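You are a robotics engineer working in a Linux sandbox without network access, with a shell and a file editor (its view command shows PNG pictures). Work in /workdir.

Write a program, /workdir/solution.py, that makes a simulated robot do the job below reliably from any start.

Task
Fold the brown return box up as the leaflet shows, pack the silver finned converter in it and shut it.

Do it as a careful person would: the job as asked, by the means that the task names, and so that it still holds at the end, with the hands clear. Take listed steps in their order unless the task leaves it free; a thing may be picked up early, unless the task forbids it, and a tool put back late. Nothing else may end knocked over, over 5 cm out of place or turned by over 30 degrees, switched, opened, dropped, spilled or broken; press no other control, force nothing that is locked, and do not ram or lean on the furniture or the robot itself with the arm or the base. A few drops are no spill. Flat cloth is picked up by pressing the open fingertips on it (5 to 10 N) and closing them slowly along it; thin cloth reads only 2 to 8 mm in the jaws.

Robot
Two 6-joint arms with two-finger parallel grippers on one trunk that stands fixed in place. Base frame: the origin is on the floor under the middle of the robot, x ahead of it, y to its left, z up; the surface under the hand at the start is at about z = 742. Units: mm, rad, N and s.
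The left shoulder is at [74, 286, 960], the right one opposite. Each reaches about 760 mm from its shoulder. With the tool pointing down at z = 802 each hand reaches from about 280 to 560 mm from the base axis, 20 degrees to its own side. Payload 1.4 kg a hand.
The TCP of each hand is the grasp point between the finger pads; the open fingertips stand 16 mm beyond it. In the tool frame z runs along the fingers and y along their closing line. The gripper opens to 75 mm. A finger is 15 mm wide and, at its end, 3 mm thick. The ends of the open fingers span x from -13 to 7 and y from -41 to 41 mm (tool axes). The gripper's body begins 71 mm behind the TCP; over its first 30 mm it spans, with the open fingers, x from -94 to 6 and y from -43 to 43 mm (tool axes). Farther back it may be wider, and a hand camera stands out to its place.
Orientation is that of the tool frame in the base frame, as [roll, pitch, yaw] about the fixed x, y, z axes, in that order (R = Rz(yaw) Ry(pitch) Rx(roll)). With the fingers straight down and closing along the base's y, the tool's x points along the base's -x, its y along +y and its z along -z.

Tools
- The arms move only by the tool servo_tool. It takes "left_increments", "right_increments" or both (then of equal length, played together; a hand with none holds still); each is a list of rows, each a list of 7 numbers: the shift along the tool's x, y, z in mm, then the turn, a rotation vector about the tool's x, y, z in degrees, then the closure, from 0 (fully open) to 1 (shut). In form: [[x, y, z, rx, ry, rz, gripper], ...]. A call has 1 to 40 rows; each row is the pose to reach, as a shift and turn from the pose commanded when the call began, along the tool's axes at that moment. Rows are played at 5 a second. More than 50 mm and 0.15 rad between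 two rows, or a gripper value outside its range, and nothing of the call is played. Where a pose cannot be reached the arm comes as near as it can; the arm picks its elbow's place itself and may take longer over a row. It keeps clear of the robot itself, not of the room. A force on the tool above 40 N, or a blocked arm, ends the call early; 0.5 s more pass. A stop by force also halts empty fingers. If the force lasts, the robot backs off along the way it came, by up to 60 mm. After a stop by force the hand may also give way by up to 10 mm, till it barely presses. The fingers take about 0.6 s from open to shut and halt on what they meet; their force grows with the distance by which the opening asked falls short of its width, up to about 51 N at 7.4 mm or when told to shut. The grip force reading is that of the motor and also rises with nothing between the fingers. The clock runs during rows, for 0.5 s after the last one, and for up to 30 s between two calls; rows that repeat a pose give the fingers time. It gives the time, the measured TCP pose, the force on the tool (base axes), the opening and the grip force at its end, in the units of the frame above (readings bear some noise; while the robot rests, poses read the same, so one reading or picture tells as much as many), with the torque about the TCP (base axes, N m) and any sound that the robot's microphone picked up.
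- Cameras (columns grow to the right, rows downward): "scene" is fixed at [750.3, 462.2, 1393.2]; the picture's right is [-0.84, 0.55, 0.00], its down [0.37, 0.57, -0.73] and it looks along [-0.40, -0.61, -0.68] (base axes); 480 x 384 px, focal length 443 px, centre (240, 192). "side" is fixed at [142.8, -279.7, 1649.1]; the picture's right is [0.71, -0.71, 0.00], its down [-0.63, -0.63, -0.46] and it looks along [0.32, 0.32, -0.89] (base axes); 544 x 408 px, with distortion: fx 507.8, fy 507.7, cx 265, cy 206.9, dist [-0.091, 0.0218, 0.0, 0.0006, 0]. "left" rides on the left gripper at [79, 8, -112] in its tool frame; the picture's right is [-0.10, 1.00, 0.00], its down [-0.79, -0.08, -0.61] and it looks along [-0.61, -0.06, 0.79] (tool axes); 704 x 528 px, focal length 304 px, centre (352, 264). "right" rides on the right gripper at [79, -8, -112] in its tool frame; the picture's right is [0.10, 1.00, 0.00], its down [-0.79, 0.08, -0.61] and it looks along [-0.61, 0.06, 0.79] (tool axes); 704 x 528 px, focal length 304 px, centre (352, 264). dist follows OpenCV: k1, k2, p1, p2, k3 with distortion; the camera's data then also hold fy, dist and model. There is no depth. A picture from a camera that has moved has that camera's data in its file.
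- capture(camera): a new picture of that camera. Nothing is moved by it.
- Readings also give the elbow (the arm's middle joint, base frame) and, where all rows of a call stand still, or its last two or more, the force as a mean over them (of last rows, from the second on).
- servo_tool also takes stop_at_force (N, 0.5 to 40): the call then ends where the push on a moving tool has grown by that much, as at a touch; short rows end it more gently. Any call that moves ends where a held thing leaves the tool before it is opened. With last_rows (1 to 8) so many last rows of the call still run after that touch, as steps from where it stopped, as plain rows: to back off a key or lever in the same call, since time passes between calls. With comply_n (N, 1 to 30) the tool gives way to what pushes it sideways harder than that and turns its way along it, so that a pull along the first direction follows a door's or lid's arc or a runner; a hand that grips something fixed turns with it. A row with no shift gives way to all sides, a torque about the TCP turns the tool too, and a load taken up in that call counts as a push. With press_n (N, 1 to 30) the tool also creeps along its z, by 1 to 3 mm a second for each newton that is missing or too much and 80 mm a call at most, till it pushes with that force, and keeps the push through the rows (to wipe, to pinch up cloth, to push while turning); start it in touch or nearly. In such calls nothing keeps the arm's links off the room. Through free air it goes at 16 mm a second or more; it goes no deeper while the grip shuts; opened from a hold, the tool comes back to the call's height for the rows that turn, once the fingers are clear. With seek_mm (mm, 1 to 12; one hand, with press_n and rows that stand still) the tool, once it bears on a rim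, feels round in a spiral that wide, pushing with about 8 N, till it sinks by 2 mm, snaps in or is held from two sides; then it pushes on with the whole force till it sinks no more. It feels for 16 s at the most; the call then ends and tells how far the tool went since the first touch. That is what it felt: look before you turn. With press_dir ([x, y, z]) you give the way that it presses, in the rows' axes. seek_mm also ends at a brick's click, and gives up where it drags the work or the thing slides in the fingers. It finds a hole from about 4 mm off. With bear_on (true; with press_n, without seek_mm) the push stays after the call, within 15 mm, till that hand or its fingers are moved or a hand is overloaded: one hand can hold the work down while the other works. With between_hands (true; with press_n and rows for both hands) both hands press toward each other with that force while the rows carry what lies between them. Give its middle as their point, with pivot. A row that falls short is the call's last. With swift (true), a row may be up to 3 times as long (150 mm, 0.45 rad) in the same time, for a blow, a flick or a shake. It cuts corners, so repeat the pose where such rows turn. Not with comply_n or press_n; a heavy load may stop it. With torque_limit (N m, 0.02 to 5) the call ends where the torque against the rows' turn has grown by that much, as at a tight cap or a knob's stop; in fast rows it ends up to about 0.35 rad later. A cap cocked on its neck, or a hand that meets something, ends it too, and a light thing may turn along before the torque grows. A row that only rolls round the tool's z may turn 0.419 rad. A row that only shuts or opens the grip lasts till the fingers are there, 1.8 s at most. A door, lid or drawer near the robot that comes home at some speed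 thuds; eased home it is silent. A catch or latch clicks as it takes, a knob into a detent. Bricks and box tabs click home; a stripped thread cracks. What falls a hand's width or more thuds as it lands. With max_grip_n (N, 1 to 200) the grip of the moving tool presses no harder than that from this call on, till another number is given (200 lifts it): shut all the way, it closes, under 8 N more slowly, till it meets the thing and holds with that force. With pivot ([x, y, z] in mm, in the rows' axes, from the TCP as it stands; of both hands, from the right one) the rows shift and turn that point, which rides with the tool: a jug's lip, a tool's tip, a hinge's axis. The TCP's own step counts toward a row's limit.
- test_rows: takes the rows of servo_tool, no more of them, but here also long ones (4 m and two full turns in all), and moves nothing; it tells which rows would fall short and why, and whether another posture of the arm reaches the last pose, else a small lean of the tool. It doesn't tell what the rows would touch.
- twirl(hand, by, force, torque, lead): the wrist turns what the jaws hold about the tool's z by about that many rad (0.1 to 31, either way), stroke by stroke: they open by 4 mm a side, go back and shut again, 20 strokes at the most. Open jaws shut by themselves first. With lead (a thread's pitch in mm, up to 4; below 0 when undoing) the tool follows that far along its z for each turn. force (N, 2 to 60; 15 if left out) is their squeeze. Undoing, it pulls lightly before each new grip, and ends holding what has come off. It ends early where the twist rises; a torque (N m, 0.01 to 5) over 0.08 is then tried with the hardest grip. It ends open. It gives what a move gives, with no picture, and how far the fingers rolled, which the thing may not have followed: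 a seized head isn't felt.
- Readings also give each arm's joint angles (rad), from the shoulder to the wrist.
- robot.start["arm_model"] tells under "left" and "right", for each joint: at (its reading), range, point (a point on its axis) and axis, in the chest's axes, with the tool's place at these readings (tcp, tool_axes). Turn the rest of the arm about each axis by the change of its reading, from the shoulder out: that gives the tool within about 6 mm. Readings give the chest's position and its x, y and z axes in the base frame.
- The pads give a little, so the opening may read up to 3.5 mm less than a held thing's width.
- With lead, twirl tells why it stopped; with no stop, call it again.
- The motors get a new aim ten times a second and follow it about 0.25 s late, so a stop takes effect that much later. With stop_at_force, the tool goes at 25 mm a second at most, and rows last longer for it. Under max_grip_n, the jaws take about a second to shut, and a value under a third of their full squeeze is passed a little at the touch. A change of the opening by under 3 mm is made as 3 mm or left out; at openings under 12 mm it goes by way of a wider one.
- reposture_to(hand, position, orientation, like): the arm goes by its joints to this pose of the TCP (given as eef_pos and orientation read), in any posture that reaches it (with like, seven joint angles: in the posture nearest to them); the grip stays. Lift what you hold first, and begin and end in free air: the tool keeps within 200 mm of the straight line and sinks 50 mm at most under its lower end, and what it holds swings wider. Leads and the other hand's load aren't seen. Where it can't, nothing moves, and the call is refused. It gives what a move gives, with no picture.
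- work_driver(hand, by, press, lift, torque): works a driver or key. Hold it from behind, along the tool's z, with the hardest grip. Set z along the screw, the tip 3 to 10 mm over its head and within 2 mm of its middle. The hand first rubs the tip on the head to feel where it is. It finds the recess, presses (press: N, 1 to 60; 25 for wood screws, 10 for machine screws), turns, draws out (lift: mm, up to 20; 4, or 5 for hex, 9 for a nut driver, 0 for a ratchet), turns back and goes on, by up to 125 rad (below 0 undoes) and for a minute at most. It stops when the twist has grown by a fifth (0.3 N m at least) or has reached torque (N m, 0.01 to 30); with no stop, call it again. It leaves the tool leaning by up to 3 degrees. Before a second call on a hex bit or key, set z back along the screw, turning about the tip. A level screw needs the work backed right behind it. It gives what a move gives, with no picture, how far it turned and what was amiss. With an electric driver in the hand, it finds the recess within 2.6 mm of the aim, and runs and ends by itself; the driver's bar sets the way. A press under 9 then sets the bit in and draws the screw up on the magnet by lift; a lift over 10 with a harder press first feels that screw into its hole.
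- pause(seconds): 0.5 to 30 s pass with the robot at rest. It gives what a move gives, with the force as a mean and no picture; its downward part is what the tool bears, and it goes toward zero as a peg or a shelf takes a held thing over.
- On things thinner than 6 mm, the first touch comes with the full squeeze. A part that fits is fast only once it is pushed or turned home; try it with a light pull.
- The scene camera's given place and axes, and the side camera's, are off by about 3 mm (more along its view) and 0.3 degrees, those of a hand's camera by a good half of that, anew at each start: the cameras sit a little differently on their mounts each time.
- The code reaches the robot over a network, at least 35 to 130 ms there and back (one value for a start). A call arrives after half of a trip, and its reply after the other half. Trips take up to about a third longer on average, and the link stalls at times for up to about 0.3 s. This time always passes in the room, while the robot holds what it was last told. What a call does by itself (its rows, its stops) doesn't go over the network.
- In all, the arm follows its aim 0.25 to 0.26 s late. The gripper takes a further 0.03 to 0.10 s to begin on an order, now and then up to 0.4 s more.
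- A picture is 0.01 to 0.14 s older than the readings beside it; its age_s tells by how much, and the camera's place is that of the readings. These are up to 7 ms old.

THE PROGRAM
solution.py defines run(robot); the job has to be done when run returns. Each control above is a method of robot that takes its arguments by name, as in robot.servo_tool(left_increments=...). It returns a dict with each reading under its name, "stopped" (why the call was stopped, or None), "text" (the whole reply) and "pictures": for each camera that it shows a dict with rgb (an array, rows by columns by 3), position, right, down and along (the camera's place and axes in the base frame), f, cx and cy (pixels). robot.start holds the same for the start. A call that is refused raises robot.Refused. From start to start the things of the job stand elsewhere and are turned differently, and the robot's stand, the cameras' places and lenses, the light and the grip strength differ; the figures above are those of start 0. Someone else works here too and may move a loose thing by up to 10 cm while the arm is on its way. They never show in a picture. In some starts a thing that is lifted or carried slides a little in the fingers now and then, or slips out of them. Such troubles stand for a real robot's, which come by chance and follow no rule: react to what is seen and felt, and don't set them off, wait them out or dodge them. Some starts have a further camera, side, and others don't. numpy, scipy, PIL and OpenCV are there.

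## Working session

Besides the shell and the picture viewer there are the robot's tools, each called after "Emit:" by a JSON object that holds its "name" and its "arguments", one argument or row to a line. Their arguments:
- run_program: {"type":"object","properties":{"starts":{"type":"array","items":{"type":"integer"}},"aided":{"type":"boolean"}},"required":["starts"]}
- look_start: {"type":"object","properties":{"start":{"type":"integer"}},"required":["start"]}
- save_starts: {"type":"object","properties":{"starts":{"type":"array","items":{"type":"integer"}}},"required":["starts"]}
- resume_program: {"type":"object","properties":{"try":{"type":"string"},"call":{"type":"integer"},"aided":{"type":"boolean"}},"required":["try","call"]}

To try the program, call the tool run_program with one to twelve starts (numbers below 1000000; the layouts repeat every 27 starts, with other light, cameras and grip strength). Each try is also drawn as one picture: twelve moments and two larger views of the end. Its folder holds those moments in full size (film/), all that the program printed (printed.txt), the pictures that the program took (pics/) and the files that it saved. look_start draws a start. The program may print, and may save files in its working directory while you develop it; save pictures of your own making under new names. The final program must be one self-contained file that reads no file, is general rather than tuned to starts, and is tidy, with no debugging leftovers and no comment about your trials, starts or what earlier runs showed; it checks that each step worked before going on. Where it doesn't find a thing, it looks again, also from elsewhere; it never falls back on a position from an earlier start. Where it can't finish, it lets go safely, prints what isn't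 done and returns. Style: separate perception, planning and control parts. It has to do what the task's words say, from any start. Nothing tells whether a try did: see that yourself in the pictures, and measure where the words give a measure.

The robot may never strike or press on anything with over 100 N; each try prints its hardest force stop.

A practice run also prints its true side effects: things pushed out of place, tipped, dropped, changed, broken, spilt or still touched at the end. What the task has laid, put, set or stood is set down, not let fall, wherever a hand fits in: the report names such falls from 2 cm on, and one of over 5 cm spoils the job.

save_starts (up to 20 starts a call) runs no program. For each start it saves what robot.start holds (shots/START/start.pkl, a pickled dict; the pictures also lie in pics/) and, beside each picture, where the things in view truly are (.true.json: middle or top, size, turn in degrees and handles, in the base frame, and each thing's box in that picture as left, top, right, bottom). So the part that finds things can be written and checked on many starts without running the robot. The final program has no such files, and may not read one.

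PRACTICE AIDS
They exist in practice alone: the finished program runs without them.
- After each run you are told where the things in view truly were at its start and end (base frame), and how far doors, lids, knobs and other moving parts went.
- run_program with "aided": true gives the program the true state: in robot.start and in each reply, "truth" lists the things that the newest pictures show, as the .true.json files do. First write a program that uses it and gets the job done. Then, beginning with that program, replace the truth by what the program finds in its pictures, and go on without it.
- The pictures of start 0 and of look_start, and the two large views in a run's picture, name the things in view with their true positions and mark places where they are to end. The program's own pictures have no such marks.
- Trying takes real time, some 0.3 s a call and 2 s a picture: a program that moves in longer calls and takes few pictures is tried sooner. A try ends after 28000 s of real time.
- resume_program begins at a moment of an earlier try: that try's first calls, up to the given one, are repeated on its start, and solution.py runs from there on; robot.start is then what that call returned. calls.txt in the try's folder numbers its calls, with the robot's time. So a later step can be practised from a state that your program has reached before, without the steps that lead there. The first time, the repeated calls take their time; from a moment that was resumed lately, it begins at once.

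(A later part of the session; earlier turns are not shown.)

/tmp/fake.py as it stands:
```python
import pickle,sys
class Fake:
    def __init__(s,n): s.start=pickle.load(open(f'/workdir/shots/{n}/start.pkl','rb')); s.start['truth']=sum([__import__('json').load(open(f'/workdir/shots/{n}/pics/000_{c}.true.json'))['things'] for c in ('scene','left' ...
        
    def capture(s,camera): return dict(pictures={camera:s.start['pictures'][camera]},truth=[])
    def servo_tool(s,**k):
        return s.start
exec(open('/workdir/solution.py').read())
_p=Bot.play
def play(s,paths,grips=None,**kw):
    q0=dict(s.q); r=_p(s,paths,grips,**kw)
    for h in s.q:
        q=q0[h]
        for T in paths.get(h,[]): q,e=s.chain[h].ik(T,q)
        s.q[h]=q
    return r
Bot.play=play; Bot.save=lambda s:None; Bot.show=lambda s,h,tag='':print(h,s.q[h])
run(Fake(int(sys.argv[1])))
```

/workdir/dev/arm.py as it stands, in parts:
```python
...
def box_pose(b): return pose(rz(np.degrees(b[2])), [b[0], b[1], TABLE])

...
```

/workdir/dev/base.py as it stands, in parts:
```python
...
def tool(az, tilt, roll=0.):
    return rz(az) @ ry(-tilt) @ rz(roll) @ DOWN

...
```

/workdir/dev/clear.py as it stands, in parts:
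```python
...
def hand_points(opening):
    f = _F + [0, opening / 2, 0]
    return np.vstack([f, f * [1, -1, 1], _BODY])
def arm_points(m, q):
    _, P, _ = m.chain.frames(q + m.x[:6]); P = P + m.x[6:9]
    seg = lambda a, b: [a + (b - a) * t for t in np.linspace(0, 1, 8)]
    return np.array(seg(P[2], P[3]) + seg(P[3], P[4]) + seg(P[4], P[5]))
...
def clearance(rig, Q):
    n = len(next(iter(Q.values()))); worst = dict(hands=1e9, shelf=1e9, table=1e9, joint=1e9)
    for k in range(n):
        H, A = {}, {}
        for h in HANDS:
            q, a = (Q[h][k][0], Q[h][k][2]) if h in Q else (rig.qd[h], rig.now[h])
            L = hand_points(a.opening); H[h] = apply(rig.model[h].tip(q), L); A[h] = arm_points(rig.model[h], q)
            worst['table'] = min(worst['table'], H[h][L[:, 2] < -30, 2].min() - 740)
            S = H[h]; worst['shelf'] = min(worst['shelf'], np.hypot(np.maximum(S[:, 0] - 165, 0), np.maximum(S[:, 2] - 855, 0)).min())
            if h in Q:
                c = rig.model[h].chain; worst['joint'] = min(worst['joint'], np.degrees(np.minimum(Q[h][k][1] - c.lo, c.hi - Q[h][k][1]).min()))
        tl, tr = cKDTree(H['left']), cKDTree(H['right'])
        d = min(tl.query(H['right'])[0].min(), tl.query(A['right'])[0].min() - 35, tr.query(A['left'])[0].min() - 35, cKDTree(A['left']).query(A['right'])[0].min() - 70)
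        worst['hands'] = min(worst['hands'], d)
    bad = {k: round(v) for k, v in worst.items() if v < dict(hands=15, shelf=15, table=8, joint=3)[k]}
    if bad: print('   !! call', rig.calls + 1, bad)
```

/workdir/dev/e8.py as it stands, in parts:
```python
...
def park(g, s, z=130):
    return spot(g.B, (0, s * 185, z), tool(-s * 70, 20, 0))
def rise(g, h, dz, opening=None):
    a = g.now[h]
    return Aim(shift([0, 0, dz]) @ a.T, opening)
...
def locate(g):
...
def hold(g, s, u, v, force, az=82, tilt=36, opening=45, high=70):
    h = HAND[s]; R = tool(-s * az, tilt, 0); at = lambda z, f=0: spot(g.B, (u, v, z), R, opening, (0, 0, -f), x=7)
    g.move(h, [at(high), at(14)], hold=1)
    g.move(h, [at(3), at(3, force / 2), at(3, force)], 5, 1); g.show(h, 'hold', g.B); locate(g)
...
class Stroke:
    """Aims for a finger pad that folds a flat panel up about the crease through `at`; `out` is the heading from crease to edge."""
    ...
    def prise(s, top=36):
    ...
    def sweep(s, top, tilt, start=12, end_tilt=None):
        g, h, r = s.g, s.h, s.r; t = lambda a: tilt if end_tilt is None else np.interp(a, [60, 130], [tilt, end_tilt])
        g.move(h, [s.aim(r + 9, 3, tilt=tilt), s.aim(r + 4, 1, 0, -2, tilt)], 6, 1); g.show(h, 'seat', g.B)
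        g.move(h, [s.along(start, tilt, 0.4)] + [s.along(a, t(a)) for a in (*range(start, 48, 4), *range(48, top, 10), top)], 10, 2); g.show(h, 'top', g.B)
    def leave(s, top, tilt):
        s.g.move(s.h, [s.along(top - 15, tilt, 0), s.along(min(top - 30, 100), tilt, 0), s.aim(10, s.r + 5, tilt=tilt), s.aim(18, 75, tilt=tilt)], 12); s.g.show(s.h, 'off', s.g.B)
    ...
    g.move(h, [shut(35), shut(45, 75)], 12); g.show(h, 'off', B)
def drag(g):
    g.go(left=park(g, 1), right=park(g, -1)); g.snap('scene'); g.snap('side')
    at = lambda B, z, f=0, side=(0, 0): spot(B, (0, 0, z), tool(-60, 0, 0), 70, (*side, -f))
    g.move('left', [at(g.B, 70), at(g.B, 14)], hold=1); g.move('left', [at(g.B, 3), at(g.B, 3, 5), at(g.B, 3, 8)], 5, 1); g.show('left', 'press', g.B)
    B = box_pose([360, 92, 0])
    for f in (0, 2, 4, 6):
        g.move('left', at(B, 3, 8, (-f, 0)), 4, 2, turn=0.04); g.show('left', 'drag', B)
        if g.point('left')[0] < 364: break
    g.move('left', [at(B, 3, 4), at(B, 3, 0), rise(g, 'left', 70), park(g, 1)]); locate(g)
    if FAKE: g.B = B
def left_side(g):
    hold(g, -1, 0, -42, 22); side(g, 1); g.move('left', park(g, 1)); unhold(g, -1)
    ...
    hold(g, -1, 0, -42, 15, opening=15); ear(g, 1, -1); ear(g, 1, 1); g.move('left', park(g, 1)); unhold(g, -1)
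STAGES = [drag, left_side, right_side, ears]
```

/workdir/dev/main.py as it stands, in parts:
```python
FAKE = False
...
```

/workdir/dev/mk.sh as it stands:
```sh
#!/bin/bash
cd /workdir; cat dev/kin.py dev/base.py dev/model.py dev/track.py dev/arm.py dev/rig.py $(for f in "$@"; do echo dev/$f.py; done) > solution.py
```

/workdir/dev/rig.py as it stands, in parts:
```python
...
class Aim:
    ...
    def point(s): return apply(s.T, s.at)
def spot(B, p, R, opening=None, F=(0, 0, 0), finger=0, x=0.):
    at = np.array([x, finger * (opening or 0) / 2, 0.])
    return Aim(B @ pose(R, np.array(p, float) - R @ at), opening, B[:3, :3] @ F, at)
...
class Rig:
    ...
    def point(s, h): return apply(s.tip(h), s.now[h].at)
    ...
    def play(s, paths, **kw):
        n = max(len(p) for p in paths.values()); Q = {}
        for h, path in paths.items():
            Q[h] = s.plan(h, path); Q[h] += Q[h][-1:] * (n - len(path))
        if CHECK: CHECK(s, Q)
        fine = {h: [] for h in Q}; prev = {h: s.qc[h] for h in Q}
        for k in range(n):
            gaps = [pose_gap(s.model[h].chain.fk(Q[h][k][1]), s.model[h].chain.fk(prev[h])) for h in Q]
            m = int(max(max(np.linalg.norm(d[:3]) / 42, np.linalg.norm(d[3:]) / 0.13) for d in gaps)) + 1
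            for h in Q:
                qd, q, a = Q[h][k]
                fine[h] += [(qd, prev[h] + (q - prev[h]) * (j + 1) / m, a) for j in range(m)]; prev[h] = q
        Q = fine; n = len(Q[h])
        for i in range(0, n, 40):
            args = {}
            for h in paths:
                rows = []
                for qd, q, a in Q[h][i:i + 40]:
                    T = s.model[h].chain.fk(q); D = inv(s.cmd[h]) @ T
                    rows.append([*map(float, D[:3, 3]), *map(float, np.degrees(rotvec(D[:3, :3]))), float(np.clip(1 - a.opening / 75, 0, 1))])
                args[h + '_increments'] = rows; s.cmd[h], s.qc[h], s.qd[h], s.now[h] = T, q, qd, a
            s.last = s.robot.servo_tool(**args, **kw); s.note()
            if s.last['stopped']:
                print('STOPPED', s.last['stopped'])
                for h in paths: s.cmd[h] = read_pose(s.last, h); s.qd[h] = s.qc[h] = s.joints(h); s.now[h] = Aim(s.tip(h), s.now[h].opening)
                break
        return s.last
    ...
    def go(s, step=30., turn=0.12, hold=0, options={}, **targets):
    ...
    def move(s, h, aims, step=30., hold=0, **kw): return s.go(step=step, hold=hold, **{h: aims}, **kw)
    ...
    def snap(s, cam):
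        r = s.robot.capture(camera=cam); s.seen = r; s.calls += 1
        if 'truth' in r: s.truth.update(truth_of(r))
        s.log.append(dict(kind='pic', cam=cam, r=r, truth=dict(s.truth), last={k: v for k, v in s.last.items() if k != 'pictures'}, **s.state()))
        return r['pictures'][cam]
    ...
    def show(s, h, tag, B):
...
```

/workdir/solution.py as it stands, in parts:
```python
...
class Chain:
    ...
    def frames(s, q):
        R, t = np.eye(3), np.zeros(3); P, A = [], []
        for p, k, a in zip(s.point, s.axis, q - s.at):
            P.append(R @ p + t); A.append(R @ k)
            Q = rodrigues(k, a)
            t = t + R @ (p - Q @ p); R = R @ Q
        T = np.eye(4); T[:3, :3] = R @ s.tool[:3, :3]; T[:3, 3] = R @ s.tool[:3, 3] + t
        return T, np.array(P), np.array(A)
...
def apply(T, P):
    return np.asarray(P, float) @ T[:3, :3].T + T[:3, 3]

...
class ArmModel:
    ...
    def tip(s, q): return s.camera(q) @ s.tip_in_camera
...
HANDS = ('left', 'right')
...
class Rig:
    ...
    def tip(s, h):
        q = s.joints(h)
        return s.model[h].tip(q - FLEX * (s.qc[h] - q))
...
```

Emit:
{"name": "run_program", "arguments": {
  "starts": [1],
  "aided": true
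}}

```text
start 1: the program crashed; ended at 66 s after 32 calls; force stops 1, the hardest at 42 N; side effects: pk box is still touched; picture: runs/020_start1/film.png
truly, at the start (base frame, mm): brown return box middle [386.0, 92.0, 741.0], turned -77.0 degrees; silver finned converter middle [328.0, -132.0, 752.0], turned 17.0 degrees; brown return box inside top [387.0, 93.0, 743.0], turned -77.0 degrees; brown return box left side middle [364.0, 191.0, 741.0], turned to 0.0 degrees (shut 90.0, open 0.0); brown return box left front ear middle [296.0, 175.0, 741.0], turned to -0.0 degrees (shut 90.0, open 0.0); brown return box right front ear middle [340.0, -21.0, 741.0], turned to -0.0 degrees (shut 90.0, open 0.0); brown return box left back ear middle [430.0, 205.0, 741.0], turned to 0.0 degrees (shut 90.0, open 0.0); brown return box front wall middle [319.0, 77.0, 741.0], turned to -0.0 degrees (shut 90.0, open 0.0); brown return box wall top middle [297.0, 73.0, 741.0], turned to -0.0 degrees (shut 90.0, open 0.0); brown return box back wall middle [452.0, 107.0, 741.0], turned to 0.0 degrees (shut 90.0, open 0.0); brown return box inner wall middle [276.0, 68.0, 741.0], turned to 0.0 degrees (shut 90.0, open 0.0); brown return box right side middle [408.0, -6.0, 741.0], turned to 0.0 degrees (shut 90.0, open 0.0); brown return box left lid wing middle [497.0, 209.0, 741.0], turned to 0.0 degrees (shut 90.0, open 0.0); brown return box lid middle [514.0, 121.0, 741.0], turned to 0.0 degrees (shut 90.0, open 0.0); burnt fan middle [279.0, -280.0, 754.0], turned -96.0 degrees; tray middle [410.0, -260.0, 754.0], turned -90.0 degrees
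truly, at the end (base frame, mm): brown return box middle [385.0, 95.0, 741.0], turned -84.0 degrees; silver finned converter middle [328.0, -132.0, 752.0], turned 17.0 degrees; brown return box inside top [387.0, 96.0, 743.0], turned -84.0 degrees; brown return box front wall middle [317.0, 88.0, 742.0], turned to 0.4 degrees (shut 90.0, open 0.0); brown return box left side middle [374.0, 195.0, 741.0], turned to 0.1 degrees (shut 90.0, open 0.0); brown return box wall top middle [295.0, 85.0, 742.0], turned to -0.0 degrees (shut 90.0, open 0.0); brown return box left front ear middle [305.0, 187.0, 742.0], turned to 0.4 degrees (shut 90.0, open 0.0); brown return box inner wall middle [273.0, 83.0, 742.0], turned to -0.0 degrees (shut 90.0, open 0.0); brown return box back wall middle [453.0, 103.0, 742.0], turned to -0.0 degrees (shut 90.0, open 0.0); brown return box left back ear middle [441.0, 203.0, 742.0], turned to 0.3 degrees (shut 90.0, open 0.0); brown return box right side middle [396.0, -5.0, 742.0], turned to 0.2 degrees (shut 90.0, open 0.0); brown return box right front ear middle [328.0, -12.0, 742.0], turned to 0.3 degrees (shut 90.0, open 0.0); brown return box lid middle [515.0, 110.0, 742.0], turned to -0.0 degrees (shut 90.0, open 0.0); brown return box right back ear middle [463.0, 3.0, 742.0], turned to 0.3 degrees (shut 90.0, open 0.0); brown return box left lid wing middle [508.0, 200.0, 741.0], turned to 0.0 degrees (shut 90.0, open 0.0); brown return box right lid wing middle [528.0, 21.0, 742.0], turned to 0.0 degrees (shut 90.0, open 0.0)
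truly, parts that move: brown return box left side turns from 90 (shut) to 0 (open) degrees: 0 at the start, 0 to 0.2 on the way, 0.1 at the end; brown return box left front ear turns from 90 (shut) to 0 (open) degrees: -0 at the start, -0 to 0.4 on the way, 0.4 at the end; brown return box right front ear turns from 90 (shut) to 0 (open) degrees: -0 at the start, -0 to 0.3 on the way, 0.3 at the end; brown return box left back ear turns from 90 (shut) to 0 (open) degrees: 0 at the start, 0 to 0.3 on the way, 0.3 at the end; brown return box front wall turns from 90 (shut) to 0 (open) degrees: -0 at the start, -0 to 0.4 on the way, 0.4 at the end; brown return box wall top turns from 90 (shut) to 0 (open) degrees: -0 at the start, -0 to -0 on the way, -0 at the end; brown return box back wall turns from 90 (shut) to 0 (open) degrees: 0 at the start, -0.1 to 0.1 on the way, -0 at the end; brown return box inner wall turns from 90 (shut) to 0 (open) degrees: 0 at the start, 0 to 0 on the way, -0 at the end
 mm and 0.122 rad)
push r -34.5 -199.2 234.7 F -1.0 26.2 -59.2 || 
  NOTE right hand out of reach, approached as far as the arm can: row 3 (row 3: joint 4 at its end (1 is at the shoulder); short by 4.0 mm and 0.0 rad)
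lift r -26.8 -201.8 253.5 F -0.5 24.5 -60.5 || 
  NOTE right hand out of reach, approached as far as the arm can: row 1 (row 1: joint 4 at its end (1 is at the shoulder); short by 1.0 mm and 0.052 rad)
seat r 36.0 -293.5 248.3 F 9.6 16.6 -108.3 || 385 95 6 0
  NOTE right hand out of reach, approached as far as the arm can: row 2 (row 2: joint 4 at its end (1 is at the shoulder); short by 11.0 mm and 0.035 rad)
top r 14.6 -262.0 243.3 F 2.1 27.3 -86.6 || 
  NOTE right hand out of reach, approached as far as the arm can: row 1 (row 1: joint 4 at its end (1 is at the shoulder); short by 18.0 mm and 0.0 rad)
off r 15.7 -258.4 241.2 F -0.0 24.5 -79.6 || 
== right_side call 32 t=66
Traceback (most recent call last):
  File "solution.py", line 612, in run
    f(g); print('==', f.__name__, 'call', g.calls, 't=%.0f' % g.last['time_s'])
    ~^^^
  File "solution.py", line 595, in ears
    ear(g, -1, -1); ear(g, -1, 1); g.move('right', park(g, -1)); unhold(g, 1)
    ~~~^^^^^^^^^^^
  File "solution.py", line 574, in ear
    g.move(h, [at(-18, lift=55, f=0), at(-18, f=0)], hold=1); g.show(h, 'down', B)
    ~~~~~~^^^^^^^^^^^^^^^^^^^^^^^^^^^^^^^^^^^^^^^^^^^^^^^^^^
  File "solution.py", line 478, in move
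    def move(s, h, aims, step=30., hold=0, **kw): return s.go(step=step, hold=hold, **{h: aims}, **kw)
                                                         ~~~~^^^^^^^^^^^^^^^^^^^^^^^^^^^^^^^^^^^^^^^^^
  File "solution.py", line 477, in go
    return s.play(paths, **options)
           ~~~~~~^^^^^^^^^^^^^^^^^^
  File "solution.py", line 438, in play
    Q[h] = s.plan(h, path); Q[h] += Q[h][-1:] * (n - len(path))
           ~~~~~~^^^^^^^^^
  File "solution.py", line 430, in plan
    if e > 0.5: raise RuntimeError('unreachable %s row %d of %d err %.1f q %s p %s' % (h, k, len(path), e, q, a.T[:3, 3]))
                ^^^^^^^^^^^^^^^^^^^^^^^^^^^^^^^^^^^^^^^^^^^^^^^^^^^^^^^^^^^^^^^^^^^^^^^^^^^^^^^^^^^^^^^^^^^^^^^^^^^^^^^^^^
RuntimeError: unreachable right row 14 of 309 err 10.1 q [-0.47  1.13  0.77  1.53  1.2  -0.65] p [ 440.22 -436.64  821.69]
```

```bash
cd /workdir; head -16 runs/020_start1/printed.txt | cut -c1-420
```

```text
press l 1.0 -0.7 3.0 F 0.0 0.2 -7.7 || 386 92 13 0
drag l 24.0 -9.0 5.7 F -2.0 0.5 -7.4 || 381 91 11 0
drag l 11.8 -8.4 4.3 F -2.6 0.9 -7.9 || 372 91 11 0
drag l 5.4 -7.0 3.9 F -4.0 1.0 -8.2 || 365 92 10 0
drag l -6.9 -3.1 4.7 F -5.1 0.8 -9.1 || 353 96 10 0
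  NOTE left hand out of reach, approached as far as the arm can: row 6 (row 6: the arm would meet the other arm; short by 24.0 mm and 0.0 rad)
== drag call 10 t=15
  NOTE right hand out of reach, approached as far as the arm can: row 1 (row 1: the arm would meet the other arm; short by 30.0 mm and 0.052 rad)
hold r -61.4 -286.2 78.0 F 2.9 14.0 -48.7 || 354 96 10 0
STOPPED stopped in row 6 (left hand): the force on the tool passed its limit at 42 N (the readings are from after the stop); the commanded pose is now the measured one
push l -28.9 -24.1 10.8 F 0.0 0.0 0.0 || 353 98 10 0
lift l 23.4 33.2 19.8 F -1.5 7.8 14.1 || 375 115 6 0
seat l 2.7 112.1 2.5 F -1.1 5.7 -0.1 || 376 113 6 0
top l 3.6 45.5 3.2 F -1.3 10.2 11.6 || 382 99 6 0
off l 0.2 91.0 56.1 F -1.3 12.2 17.6 || 
  NOTE right hand out of reach, approached as far as the arm can: row 13 (row 13: joint 4 at its end (1 is at the shoulder); short by 18.0 mm and 0.035 rad)
```

```bash
cd /workdir; cat > /tmp/c.py <<'EOF'
import pickle,numpy as np,sys
G={}; exec(open('/workdir/solution.py').read(),G); exec(open('/workdir/dev/clear.py').read(),G); globals().update(G)
L=pickle.load(open('/workdir/runs/%s/log.pkl'%sys.argv[1],'rb')); st=L['start']
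M={h:ArmModel(st,h) for h in HANDS}
for i,e in enumerate(L['log']):
    if e['kind']!='move' or not int(sys.argv[2])<=i+1<=int(sys.argv[3]): continue
    r=e['r']; H={};A={};P={}
    for h in HANDS:
        q=np.array(r[h+'_joint angles'])[Chain.JOINTS]; H[h]=apply(M[h].tip(q),hand_points(r[h+'_opening'])); A[h]=arm_points(M[h],q); P[h]=M[h].chain.frames(q)[1]
    tl,tr=cKDTree(H['left']),cKDTree(H['right'])
    print(i+1,'hh %.0f'%tl.query(H['right'])[0].min(),'hl-ar %.0f'%tl.query(A['right'])[0].min(),'hr-al %.0f'%tr.query(A['left'])[0].min(),'aa %.0f'%cKDTree(A['left']).query(A['right'])[0].min(), r['left_eef_pos'],r['right_eef_pos'],'wr',P['left'][3:].round().tolist(),P['right'][3:].round().tolist())
EOF
python3 /tmp/c.py 020_start1 8 12; echo; python3 /tmp/c.py 019_start1 6 17 | cut -c1-100; python3 - <<'EOF'
import pickle
L=pickle.load(open('/workdir/runs/020_start1/log.pkl','rb'))
print(L['log'][9]['r']['text'][-700:])
print(L['start']['arm_model']['left'])
EOF
```

```text
8 hh 39 hl-ar 141 hr-al 51 aa 141 [363.9, 91.7, 759.8] [425.4, -93.8, 887.0] wr [[390.0, 49.0, 999.0], [420.0, 26.0, 924.0], [388.0, 51.0, 890.0]] [[407.0, -106.0, 1132.0], [453.0, -80.0, 1067.0], [422.0, -89.0, 1025.0]]
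9 hh 38 hl-ar 143 hr-al 49 aa 141 [352.2, 95.5, 761.1] [425.4, -93.8, 887.0] wr [[387.0, 46.0, 998.0], [414.0, 25.0, 921.0], [381.0, 51.0, 889.0]] [[407.0, -106.0, 1132.0], [453.0, -80.0, 1067.0], [422.0, -89.0, 1025.0]]
10 hh 33 hl-ar 121 hr-al 47 aa 128 [360.7, 97.4, 804.0] [425.5, -93.8, 887.0] wr [[389.0, 48.0, 1041.0], [418.0, 27.0, 965.0], [385.0, 52.0, 932.0]] [[407.0, -106.0, 1132.0], [453.0, -80.0, 1067.0], [422.0, -89.0, 1025.0]]
11 hh 33 hl-ar 121 hr-al 45 aa 128 [360.8, 97.3, 804.0] [427.1, -92.5, 885.7] wr [[389.0, 48.0, 1041.0], [418.0, 27.0, 965.0], [385.0, 52.0, 932.0]] [[408.0, -106.0, 1130.0], [455.0, -80.0, 1065.0], [423.0, -89.0, 1024.0]]
12 hh 71 hl-ar 148 hr-al 137 aa 153 [360.9, 97.3, 804.1] [349.7, -182.3, 826.1] wr [[389.0, 48.0, 1041.0], [418.0, 27.0, 965.0], [385.0, 52.0, 932.0]] [[394.0, -138.0, 1063.0], [420.0, -125.0, 984.0], [380.0, -141.0, 955.0]]

6 hh 47 hl-ar 144 hr-al 66 aa 148 [385.7, 95.6, 759.3] [425.7, -93.3, 887.3] wr [[406.0, 58.0, 999.0
7 hh 198 hl-ar 294 hr-al 296 aa 372 [344.1, 280.8, 882.7] [425.7, -93.2, 887.2] wr [[332.0, 288.0, 1
8 hh 123 hl-ar 183 hr-al 233 aa 275 [344.0, 281.2, 882.6] [399.2, 54.6, 773.4] wr [[332.0, 288.0, 11
9 hh 141 hl-ar 188 hr-al 251 aa 283 [344.0, 281.2, 882.6] [389.8, 46.8, 752.2] wr [[332.0, 288.0, 11
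10 hh 64 hl-ar 151 hr-al 133 aa 195 [363.1, 207.4, 775.3] [389.7, 46.9, 752.2] wr [[411.0, 220.0, 10
11 hh 64 hl-ar 154 hr-al 125 aa 194 [361.5, 207.1, 756.4] [389.7, 46.9, 752.2] wr [[410.0, 220.0, 99
12 hh 53 hl-ar 143 hr-al 116 aa 185 [365.6, 192.8, 756.7] [390.2, 45.5, 752.3] wr [[409.0, 211.0, 99
13 hh 48 hl-ar 134 hr-al 121 aa 179 [367.0, 187.5, 776.4] [390.3, 45.0, 752.3] wr [[412.0, 204.0, 10
14 hh 68 hl-ar 155 hr-al 136 aa 199 [359.2, 209.4, 772.0] [390.2, 45.1, 752.3] wr [[408.0, 223.0, 10
15 hh 102 hl-ar 195 hr-al 183 aa 267 [359.0, 212.0, 758.7] [390.2, 45.1, 752.3] wr [[387.0, 296.0, 9
16 hh 35 hl-ar 127 hr-al 126 aa 201 [372.9, 146.3, 778.7] [390.3, 45.0, 752.3] wr [[392.0, 235.0, 99
17 hh 68 hl-ar 157 hr-al 184 aa 236 [362.4, 185.0, 830.3] [390.2, 45.1, 752.3] wr [[389.0, 269.0, 10
 0.0
left_joint angles: [0.653, 0.71, 0.0, 1.592, 0.892, 1.595, -0.414]
left_elbow: [213.0, 183.1, 1160.1]
left hand out of reach, approached as far as the arm can: row 6 (row 6: the arm would meet the other arm; short by 24.0 mm and 0.0 rad)
right_eef_pos: [425.5, -93.8, 887.0]
right_orientation: [-3.11, 0.293, -1.679]
right_force: [-1.8, -0.9, 0.1]
right_ft_torque: [-0.04, 0.02, -0.06]
right_opening: 75.0
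right_gripper_force: 0.1
right_joint angles: [0.51, 0.522, 0.0, 1.518, 0.902, 1.353, -0.925]
right_elbow: [191.9, -226.1, 1189.0]
left joints allow a turn about the tool's z of: [0.0, -2.618]
chest position: [0.1, 0.1, 960.1]
chest axes: [[1.0, 0.0, 0.0], [0.0, 1.0, 0.0], [0.0, 0.0, 1.0]]
{'at': [0.38275, 0.38502, 0.0, 1.47882, 1.28125, 1.56696, 0.38153], 'range': [[-2.58309, 3.01942], [-1.53589, 2.05949], [0.0, 0.0], [0.03491, 3.05433], [-1.53589, 1.53589], [0.03491, 3.10669], [-2.05949, 2.05949]], 'point': [[60.0, 300.0, -40.9], [78.5, 292.5, 0.0], [78.5, 292.5, 0.0], [170.5, 255.5, 244.7], [404.2, 161.4, 231.3], [440.6, 146.8, 157.2], [403.8, 161.4, 122.0]], 'axis': [[0.0, 0.0, -1.0], [0.3735, 0.9276, 0.0], [0.0, 0.0, 0.0], [0.3735, 0.9276, 0.0], [0.3735, 0.9276, 0.0], [0.9276, -0.3735, -0.0035], [0.0047, 0.0023, 1.0]], 'slides': [False, False, False, False, False, False, False], 'tcp': [359.2, 161.2, -8.8], 'tool_axes': [[-1.0, 0.0012, 0.0047], [0.0011, 1.0, -0.0023], [-0.0047, -0.0023, -1.0]]}
```

```bash
cd /workdir; python3 - <<'EOF'
s=open('dev/rig.py').read()
s=s.replace("            if s.last['stopped']:\n","            if 'out of reach' in s.last['text'] or (s.last['stopped'] and 'stop_at_force' not in kw): raise RuntimeError('call cut short')\n            if s.last['stopped']:\n")
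open('dev/rig.py','w').write(s)
s=open('dev/clear.py').read()
s=s.replace("min() - 35","min() - 40")
open('dev/clear.py','w').write(s)
s=open('dev/e8.py').read()
s=s.replace("(0, s * 185, z), tool(-s * 70, 20, 0)","(-10, s * 215, z), tool(-s * 65, 20, 0)")
a=s.index("def drag(g):"); b=s.index("def left_side(g):")
s=s[:a]+'''def slide(g, h, goal, u=0, f=15, az=-60, opening=70):
    at = lambda B, z, f=0, side=(0, 0): spot(B, (u, 0, z), tool(az, 0, 0), opening, B[:3, :3].T @ (*side, -f))
    g.move(h, [at(g.B, 70), at(g.B, 14)], hold=1); g.move(h, [at(g.B, 3), at(g.B, 3, f / 2), at(g.B, 3, f)], 5, 1); g.show(h, 'press', g.B)
    B = box_pose(goal); d = (at(B, 3).point() - at(g.B, 3).point())[:2]; pull = 0.42 * f * d / max(np.linalg.norm(d), 5)
    g.move(h, [at(g.B, 3, f, pull / 2), at(g.B, 3, f, pull), at(B, 3, f, pull)], 5, 2, turn=0.04); g.show(h, 'drag', B)
    g.move(h, [at(B, 3, f)], 5, 2); g.show(h, 'drag', B)
    g.move(h, [at(B, 3, f / 2), at(B, 3, 0), rise(g, h, 70), park(g, 1 if h == 'left' else -1)]); locate(g)
    if FAKE: g.B = B
def drag(g):
    g.go(left=park(g, 1), right=park(g, -1)); g.snap('scene'); g.snap('side')
    slide(g, 'left', [362, 92, 0])
'''+s[b:]
s=s.replace("STAGES = [drag, left_side, right_side, ears]",'''def prefold(g):
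    hold(g, -1, -43, -48, 24, opening=35, az=88)
    k = Stroke(g, 'left', (-91, 45), 180, 41, 5, -90, lean=-15)
    k.prise(); k.sweep(125, 4); k.leave(115, 4)
STAGES = [drag, left_side, right_side, ears, prefold]''')
open('dev/e8.py','w').write(s)
EOF
dev/mk.sh cal e8 main; python3 dev/fake.py 1 2>&1 | grep -E '!!|==|Error'
```

```text
== drag call 8 t=14
== left_side call 20 t=45
== right_side call 30 t=69
== ears call 56 t=129
   !! call 59 {'hands': -1}
   !! call 60 {'hands': -8}
   !! call 61 {'hands': -17}
   !! call 62 {'hands': -16}
   !! call 63 {'hands': -15}
   !! call 64 {'hands': -10}
   !! call 65 {'hands': -46}
   !! call 66 {'hands': -41}
== prefold call 66 t=154
```

```bash
cd /workdir; sed -i 's/lean=-15/lean=30/' dev/e8.py; dev/mk.sh cal e8 main; python3 dev/fake.py 1 2>&1 | grep -E '!!|==|Error'
```

```text
== drag call 8 t=14
== left_side call 20 t=45
== right_side call 30 t=69
== ears call 56 t=129
   !! call 59 {'hands': 6}
   !! call 60 {'hands': 4}
   !! call 61 {'hands': 2}
   !! call 62 {'hands': 5}
   !! call 63 {'hands': 5}
   !! call 64 {'hands': 2}
   !! call 65 {'hands': 5}
   !! call 66 {'hands': 12}
== prefold call 66 t=155
```

```bash
cd /workdir; sed -i 's/lean=30/lean=35/; s/hold(g, -1, -43, -48, 24, opening=35, az=88)/hold(g, -1, -43, -55, 24, opening=35, az=88)/; s/(-91, 45), 180/(-91, 52), 180/' dev/e8.py; dev/mk.sh cal e8 main; python3 dev/fake.py 1 2>&1 | grep -E '!!|==|Error'
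```

```text
== drag call 8 t=14
== left_side call 20 t=45
== right_side call 30 t=69
== ears call 56 t=129
== prefold call 66 t=155
```

Emit:
{"name": "run_program", "arguments": {
  "starts": [1],
  "aided": true
}}

```text
start 1: the program ran to its end; ended at 167 s after 66 calls; force stops 0; side effects: pk box is still touched; pk box front is still touched; picture: runs/021_start1/film.png
truly, at the start (base frame, mm): brown return box middle [386.0, 92.0, 741.0], turned -77.0 degrees; silver finned converter middle [328.0, -132.0, 752.0], turned 17.0 degrees; brown return box inside top [387.0, 93.0, 743.0], turned -77.0 degrees; brown return box left side middle [364.0, 191.0, 741.0], turned to 0.0 degrees (shut 90.0, open 0.0); brown return box left front ear middle [296.0, 175.0, 741.0], turned to -0.0 degrees (shut 90.0, open 0.0); brown return box right front ear middle [340.0, -21.0, 741.0], turned to -0.0 degrees (shut 90.0, open 0.0); brown return box left back ear middle [430.0, 205.0, 741.0], turned to 0.0 degrees (shut 90.0, open 0.0); brown return box front wall middle [319.0, 77.0, 741.0], turned to -0.0 degrees (shut 90.0, open 0.0); brown return box wall top middle [297.0, 73.0, 741.0], turned to -0.0 degrees (shut 90.0, open 0.0); brown return box back wall middle [452.0, 107.0, 741.0], turned to 0.0 degrees (shut 90.0, open 0.0); brown return box inner wall middle [276.0, 68.0, 741.0], turned to 0.0 degrees (shut 90.0, open 0.0); brown return box right side middle [408.0, -6.0, 741.0], turned to 0.0 degrees (shut 90.0, open 0.0); brown return box left lid wing middle [497.0, 209.0, 741.0], turned to 0.0 degrees (shut 90.0, open 0.0); brown return box lid middle [514.0, 121.0, 741.0], turned to 0.0 degrees (shut 90.0, open 0.0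); burnt fan middle [279.0, -280.0, 754.0], turned -96.0 degrees; tray middle [410.0, -260.0, 754.0], turned -90.0 degrees
truly, at the end (base frame, mm): brown return box middle [391.0, 82.0, 741.0], turned -93.0 degrees; silver finned converter middle [328.0, -132.0, 752.0], turned 17.0 degrees; brown return box inside top [393.0, 82.0, 743.0], turned -93.0 degrees; brown return box right front ear middle [319.0, 0.0, 761.0], turned to 16.9 degrees (shut 90.0, open 0.0); brown return box right side middle [386.0, -9.0, 758.0], turned to 60.2 degrees (shut 90.0, open 0.0); brown return box front wall middle [323.0, 85.0, 741.0], turned to -0.0 degrees (shut 90.0, open 0.0); brown return box wall top middle [301.0, 86.0, 741.0], turned to 0.5 degrees (shut 90.0, open 0.0); brown return box left front ear middle [328.0, 165.0, 762.0], turned to 21.5 degrees (shut 90.0, open 0.0); brown return box inner wall middle [279.0, 87.0, 742.0], turned to -0.3 degrees (shut 90.0, open 0.0); brown return box right back ear middle [430.0, 7.0, 769.0], turned to 98.3 degrees (shut 90.0, open 0.0); brown return box back wall middle [459.0, 78.0, 742.0], turned to 0.1 degrees (shut 90.0, open 0.0); brown return box left side middle [396.0, 170.0, 759.0], turned to 69.5 degrees (shut 90.0, open 0.0); brown return box right lid wing middle [520.0, -15.0, 742.0], turned to 0.2 degrees (shut 90.0, open 0.0); brown return box left back ear middle [463.0, 164.0, 760.0], turned to 6.3 degrees (shut 90.0, open 0.0); brown return box lid middle [522.0, 75.0, 742.0], turned to -0.1 degrees (shut 90.0, open 0.0); brown return box left lid wing middle [529.0, 165.0, 742.0], turned to 0.0 degrees (shut 90.0, open 0.0)
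truly, parts that move: brown return box left side turns from 90 (shut) to 0 (open) degrees: 0 at the start, 0 to 135.2 on the way, 69.5 at the end; brown return box left front ear turns from 90 (shut) to 0 (open) degrees: -0 at the start, -1.8 to 43.7 on the way, 21.5 at the end; brown return box right front ear turns from 90 (shut) to 0 (open) degrees: -0 at the start, -0.2 to 36.3 on the way, 16.9 at the end; brown return box left back ear turns from 90 (shut) to 0 (open) degrees: 0 at the start, -1.8 to 11.8 on the way, 6.3 at the end; brown return box front wall turns from 90 (shut) to 0 (open) degrees: -0 at the start, -0.1 to 0.3 on the way, -0 at the end; brown return box wall top turns from 90 (shut) to 0 (open) degrees: -0 at the start, -0 to 1.3 on the way, 0.5 at the end; brown return box back wall turns from 90 (shut) to 0 (open) degrees: 0 at the start, 0 to 0.4 on the way, 0.1 at the end; brown return box inner wall turns from 90 (shut) to 0 (open) degrees: 0 at the start, -0.3 to 0.3 on the way, -0.3 at the end
press l 0.3 0.2 3.6 F -0.0 0.1 -14.1 || 386 92 13 0
drag l -0.6 0.1 4.2 F -6.1 0.1 -16.2 || 365 90 6 0
drag l -0.3 -1.0 3.8 F 0.3 0.3 -15.6 || 
== drag call 8 t=15
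hold r -4.4 -44.4 2.9 F 0.3 0.6 -22.7 || 
push l -0.6 116.4 -0.1 F 0.2 -13.3 -3.3 || 
lift l 0.2 109.7 21.4 F 0.1 -11.9 -1.1 |ls=35| 365 89 6 0
seat l 0.9 125.4 0.9 F 0.0 -0.8 -2.2 |ls=12| 
top l -1.1 61.4 20.6 F 0.0 -3.7 -4.9 |ls=135 lfe=-2 lbe=-2| 
off l -2.6 102.2 70.0 F 0.1 0.7 2.5 |ls=70| 
== left_side call 20 t=46
hold l -3.6 45.3 1.7 F 0.1 -0.6 -22.2 || 366 89 6 0
push r 0.7 -116.4 1.2 F 0.1 13.6 -3.7 || 
lift r 1.3 -113.5 15.5 F -0.3 12.2 1.0 |rs=23| 366 90 6 0
seat r -1.7 -127.3 2.2 F 0.4 1.6 -3.9 |rs=6| 
top r -1.0 -60.7 23.2 F -0.0 2.8 -4.3 |rs=134| 
off r -1.0 -101.7 70.3 F -0.0 -0.3 1.1 |rs=69| 
== right_side call 30 t=72
down r -78.7 -108.4 16.7 F 0.1 2.8 -3.0 || 
ear r -78.5 -63.4 18.5 F 1.3 1.9 -1.0 |rs=93 rfe=35| 
ear r -73.6 -84.5 20.2 F 5.7 1.6 -1.8 |rs=94 wt=1| 368 90 7 0
pinch 2.2 r -58.5 -93.6 23.5 F 4.1 1.2 -1.9 |rs=89 rfe=17| 371 91 9 0
off r -22.9 -83.3 70.8 F -0.1 0.4 0.8 |rs=69| 
down r 77.9 -109.4 16.3 F -0.1 0.2 -0.1 || 
ear r 75.4 -57.8 21.6 F -1.2 0.2 -0.4 |rs=85 rbe=59| 
ear r 25.7 -65.0 14.2 F -0.3 -0.5 0.0 |rs=66 rbe=156| 
pinch 6.7 r 25.6 -77.0 20.0 F 0.0 -0.5 -0.5 |rs=89 rbe=172| 371 90 9 0
off r 22.8 -81.7 69.3 F 0.1 -0.2 2.3 |rs=60 rbe=98| 
hold r -0.2 -46.3 3.6 F 0.5 1.2 -16.9 || 
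down l -76.5 108.3 14.2 F -0.4 -3.8 -4.2 || 
ear l -75.4 62.4 17.4 F 0.7 -2.7 -3.3 |ls=94 lfe=41| 373 90 8 0
ear l -59.6 76.0 20.2 F 3.6 -0.9 -2.2 |lfe=44| 383 86 4 0
pinch 2.2 l -51.8 89.9 21.6 F 3.1 -0.4 -1.9 |ls=80 lfe=34| 385 86 2 0
off l -25.1 81.7 70.7 F 0.3 0.0 1.9 |ls=70 lfe=22| 
down l 82.1 106.8 16.8 F -0.1 -0.9 -1.2 || 
ear l 81.5 65.2 19.5 F -1.6 -2.8 -2.8 |ls=96 lbe=12| 386 85 1 0
ear l 39.1 74.4 17.3 F -2.2 -1.8 -1.5 |lbe=6| 383 85 3 0
pinch 1.4 l 32.2 84.4 19.0 F -1.2 -1.3 -0.9 |ls=84| 
off l 23.1 83.4 73.4 F 0.0 -0.6 0.4 |ls=70| 
== ears call 56 t=141
hold r -46.7 -59.6 2.4 F 0.3 1.0 -25.3 || 383 86 3 0
push l 29.6 28.9 79.5 F -1.8 1.4 2.5 || 
lift l 21.5 34.2 95.0 F -0.8 1.0 0.8 || 
seat l -141.9 54.3 0.2 F 0.5 -0.5 -2.5 || 
top l -41.7 51.9 35.3 F -0.1 0.0 0.2 || 391 82 -3 0
off l -110.2 53.9 71.3 F -0.2 1.4 2.7 || 
== prefold call 66 t=167
```

```bash
cd /workdir
python3 - <<'EOF'
import json,glob
P=json.load(open('dev/trueposes.json'))
for n in range(27):
    T={}
    for m in (n,n+27):
      for f in glob.glob(f'shots/{m}/pics/*.true.json'):
        for t in json.load(open(f))['things']: T[t['name']]=t
    g=lambda k:(T[k]['centre'][:2]+[T[k]['yaw']]) if k in T else None
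    b=g('brown return box'); 
    print(n,'box',b and [b[0],b[1],b[2]+90],'conv',g('silver finned converter'),'tray',g('tray'),[k for k in T if not k.startswith(('brown','silver','tray','burnt','white dust','blue ch'))])
EOF
```

```text
0 box [394.0, -33.0, -3.0] conv [377.0, -201.0, -158.0] tray [410.0, -310.0, -90.0] []
1 box [386.0, 92.0, 13.0] conv [328.0, -132.0, 17.0] tray [410.0, -260.0, -90.0] []
2 box [390.0, 116.0, 14.0] conv [457.0, -97.0, 22.0] tray [460.0, -210.0, -90.0] ['grey finger guard', 'new fan']
3 box [421.0, 76.0, -10.0] conv [432.0, -94.0, -166.0] tray [410.0, -210.0, -90.0] ['grey finger guard']
4 box [384.0, 168.0, 23.0] conv [461.0, -16.0, 141.0] tray None ['new fan', 'grey finger guard', 'black test lead']
5 box [381.0, 97.0, 9.0] conv [534.0, -86.0, -122.0] tray None ['grey finger guard', 'new fan']
6 box [496.0, 118.0, -31.0] conv [385.0, -67.0, 74.0] tray [509.0, -160.0, -90.0] []
7 box [313.0, 53.0, 6.0] conv [287.0, -128.0, 45.0] tray [410.0, -260.0, -90.0] []
8 box [362.0, 137.0, 10.0] conv [468.0, -89.0, -176.0] tray [360.0, -210.0, -90.0] ['new fan', 'grey finger guard', 'black test lead']
9 box [384.0, 87.0, -2.0] conv [593.0, -94.0, -14.0] tray [460.0, -210.0, -90.0] ['grey finger guard', 'new fan']
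10 box [323.0, 94.0, -9.0] conv [451.0, -68.0, -3.0] tray None ['grey finger guard', 'new fan']
11 box [426.0, 81.0, -2.0] conv [500.0, -125.0, 75.0] tray None ['grey finger guard', 'black test lead', 'new fan']
12 box [310.0, 163.0, 26.0] conv [240.0, -25.0, 63.0] tray [360.0, -160.0, -90.0] []
13 box [301.0, 135.0, -14.0] conv [372.0, -82.0, 122.0] tray None ['new fan', 'grey finger guard']
14 box [395.0, 137.0, 28.0] conv [234.0, -39.0, -4.0] tray [360.0, -160.0, -90.0] []
15 box [405.0, 109.0, -7.0] conv [401.0, -100.0, 20.0] tray [460.0, -210.0, -90.0] []
16 box [394.0, 75.0, 25.0] conv [452.0, -90.0, -139.0] tray None ['new fan', 'grey finger guard']
17 box [380.0, 137.0, 29.0] conv [357.0, -46.0, 24.0] tray [360.0, -160.0, -90.0] []
18 box [364.0, 99.0, -19.0] conv [499.0, -83.0, 5.0] tray None ['grey finger guard']
19 box [327.0, 123.0, 6.0] conv [343.0, -81.0, -8.0] tray [360.0, -210.0, -90.0] []
20 box [334.0, 124.0, -38.0] conv [241.0, -81.0, 21.0] tray [360.0, -210.0, -90.0] ['black test lead']
21 box [267.0, 137.0, -3.0] conv [333.0, -30.0, 165.0] tray [360.0, -160.0, -90.0] []
22 box [327.0, 199.0, -4.0] conv [462.0, -30.0, -116.0] tray None ['grey finger guard', 'new fan', 'black test lead']
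23 box [329.0, 137.0, 3.0] conv [463.0, -36.0, 143.0] tray None ['new fan', 'grey finger guard']
24 box [335.0, 163.0, 30.0] conv [403.0, -53.0, -163.0] tray None ['grey finger guard', 'new fan']
25 box [390.0, 11.0, -12.0] conv [369.0, -142.0, -13.0] tray [460.0, -260.0, -90.0] []
26 box [396.0, 202.0, -31.0] conv [383.0, 12.0, -143.0] tray None ['new fan', 'grey finger guard']
```

```bash
cd /workdir; python3 - <<'EOF'
import cv2,json,numpy as np,glob,os
# top-down rectified views from the side camera (or scene) of some layouts
out=[]
for n in (0,1,2,3,4,5,6,25):
    acc=None
    for cam in ('side','scene'):
        f=f'shots/{n}/pics/000_{cam}.png'
        if not os.path.exists(f): continue
        j=json.load(open(f[:-4]+'.json')); im=cv2.imread(f)
        X,Y=np.meshgrid(np.arange(780,100,-2.),np.arange(560,-420,-2.),indexing='ij')
        Pw=np.stack([X,Y,0*X+740],-1)-j['position']
        C=Pw@np.array([j['right'],j['down'],j['along']]).T; x,y=C[...,0]/C[...,2],C[...,1]/C[...,2]
        if j.get('dist'):
            k=j['dist']; r=x*x+y*y; g=1+k[0]*r+k[1]*r*r; x,y=x*g,y*g
        acc=cv2.remap(im,(x*j['f']+j['cx']).astype('f4'),(y*j['f']+j['cy']).astype('f4'),cv2.INTER_LINEAR); break
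    for xx in range(200,800,100): cv2.putText(acc,str(xx),(2,(780-xx)//2),0,.4,(0,255,255)); cv2.line(acc,(0,(780-xx)//2),(490,(780-xx)//2),(0,255,255),1) if xx in(200,600) else 0
    for yy in range(-400,600,200): cv2.putText(acc,str(yy),((560-yy)//2,335),0,.4,(0,255,255)); cv2.line(acc,((560-yy)//2,320),((560-yy)//2,340),(0,255,255))
    cv2.putText(acc,str(n),(440,20),0,.7,(255,255,255),2); out.append(acc)
cv2.imwrite('v/a.png',np.vstack([np.hstack(out[:4]),np.hstack(out[4:])]))
EOF
```

```text
(no output)
```

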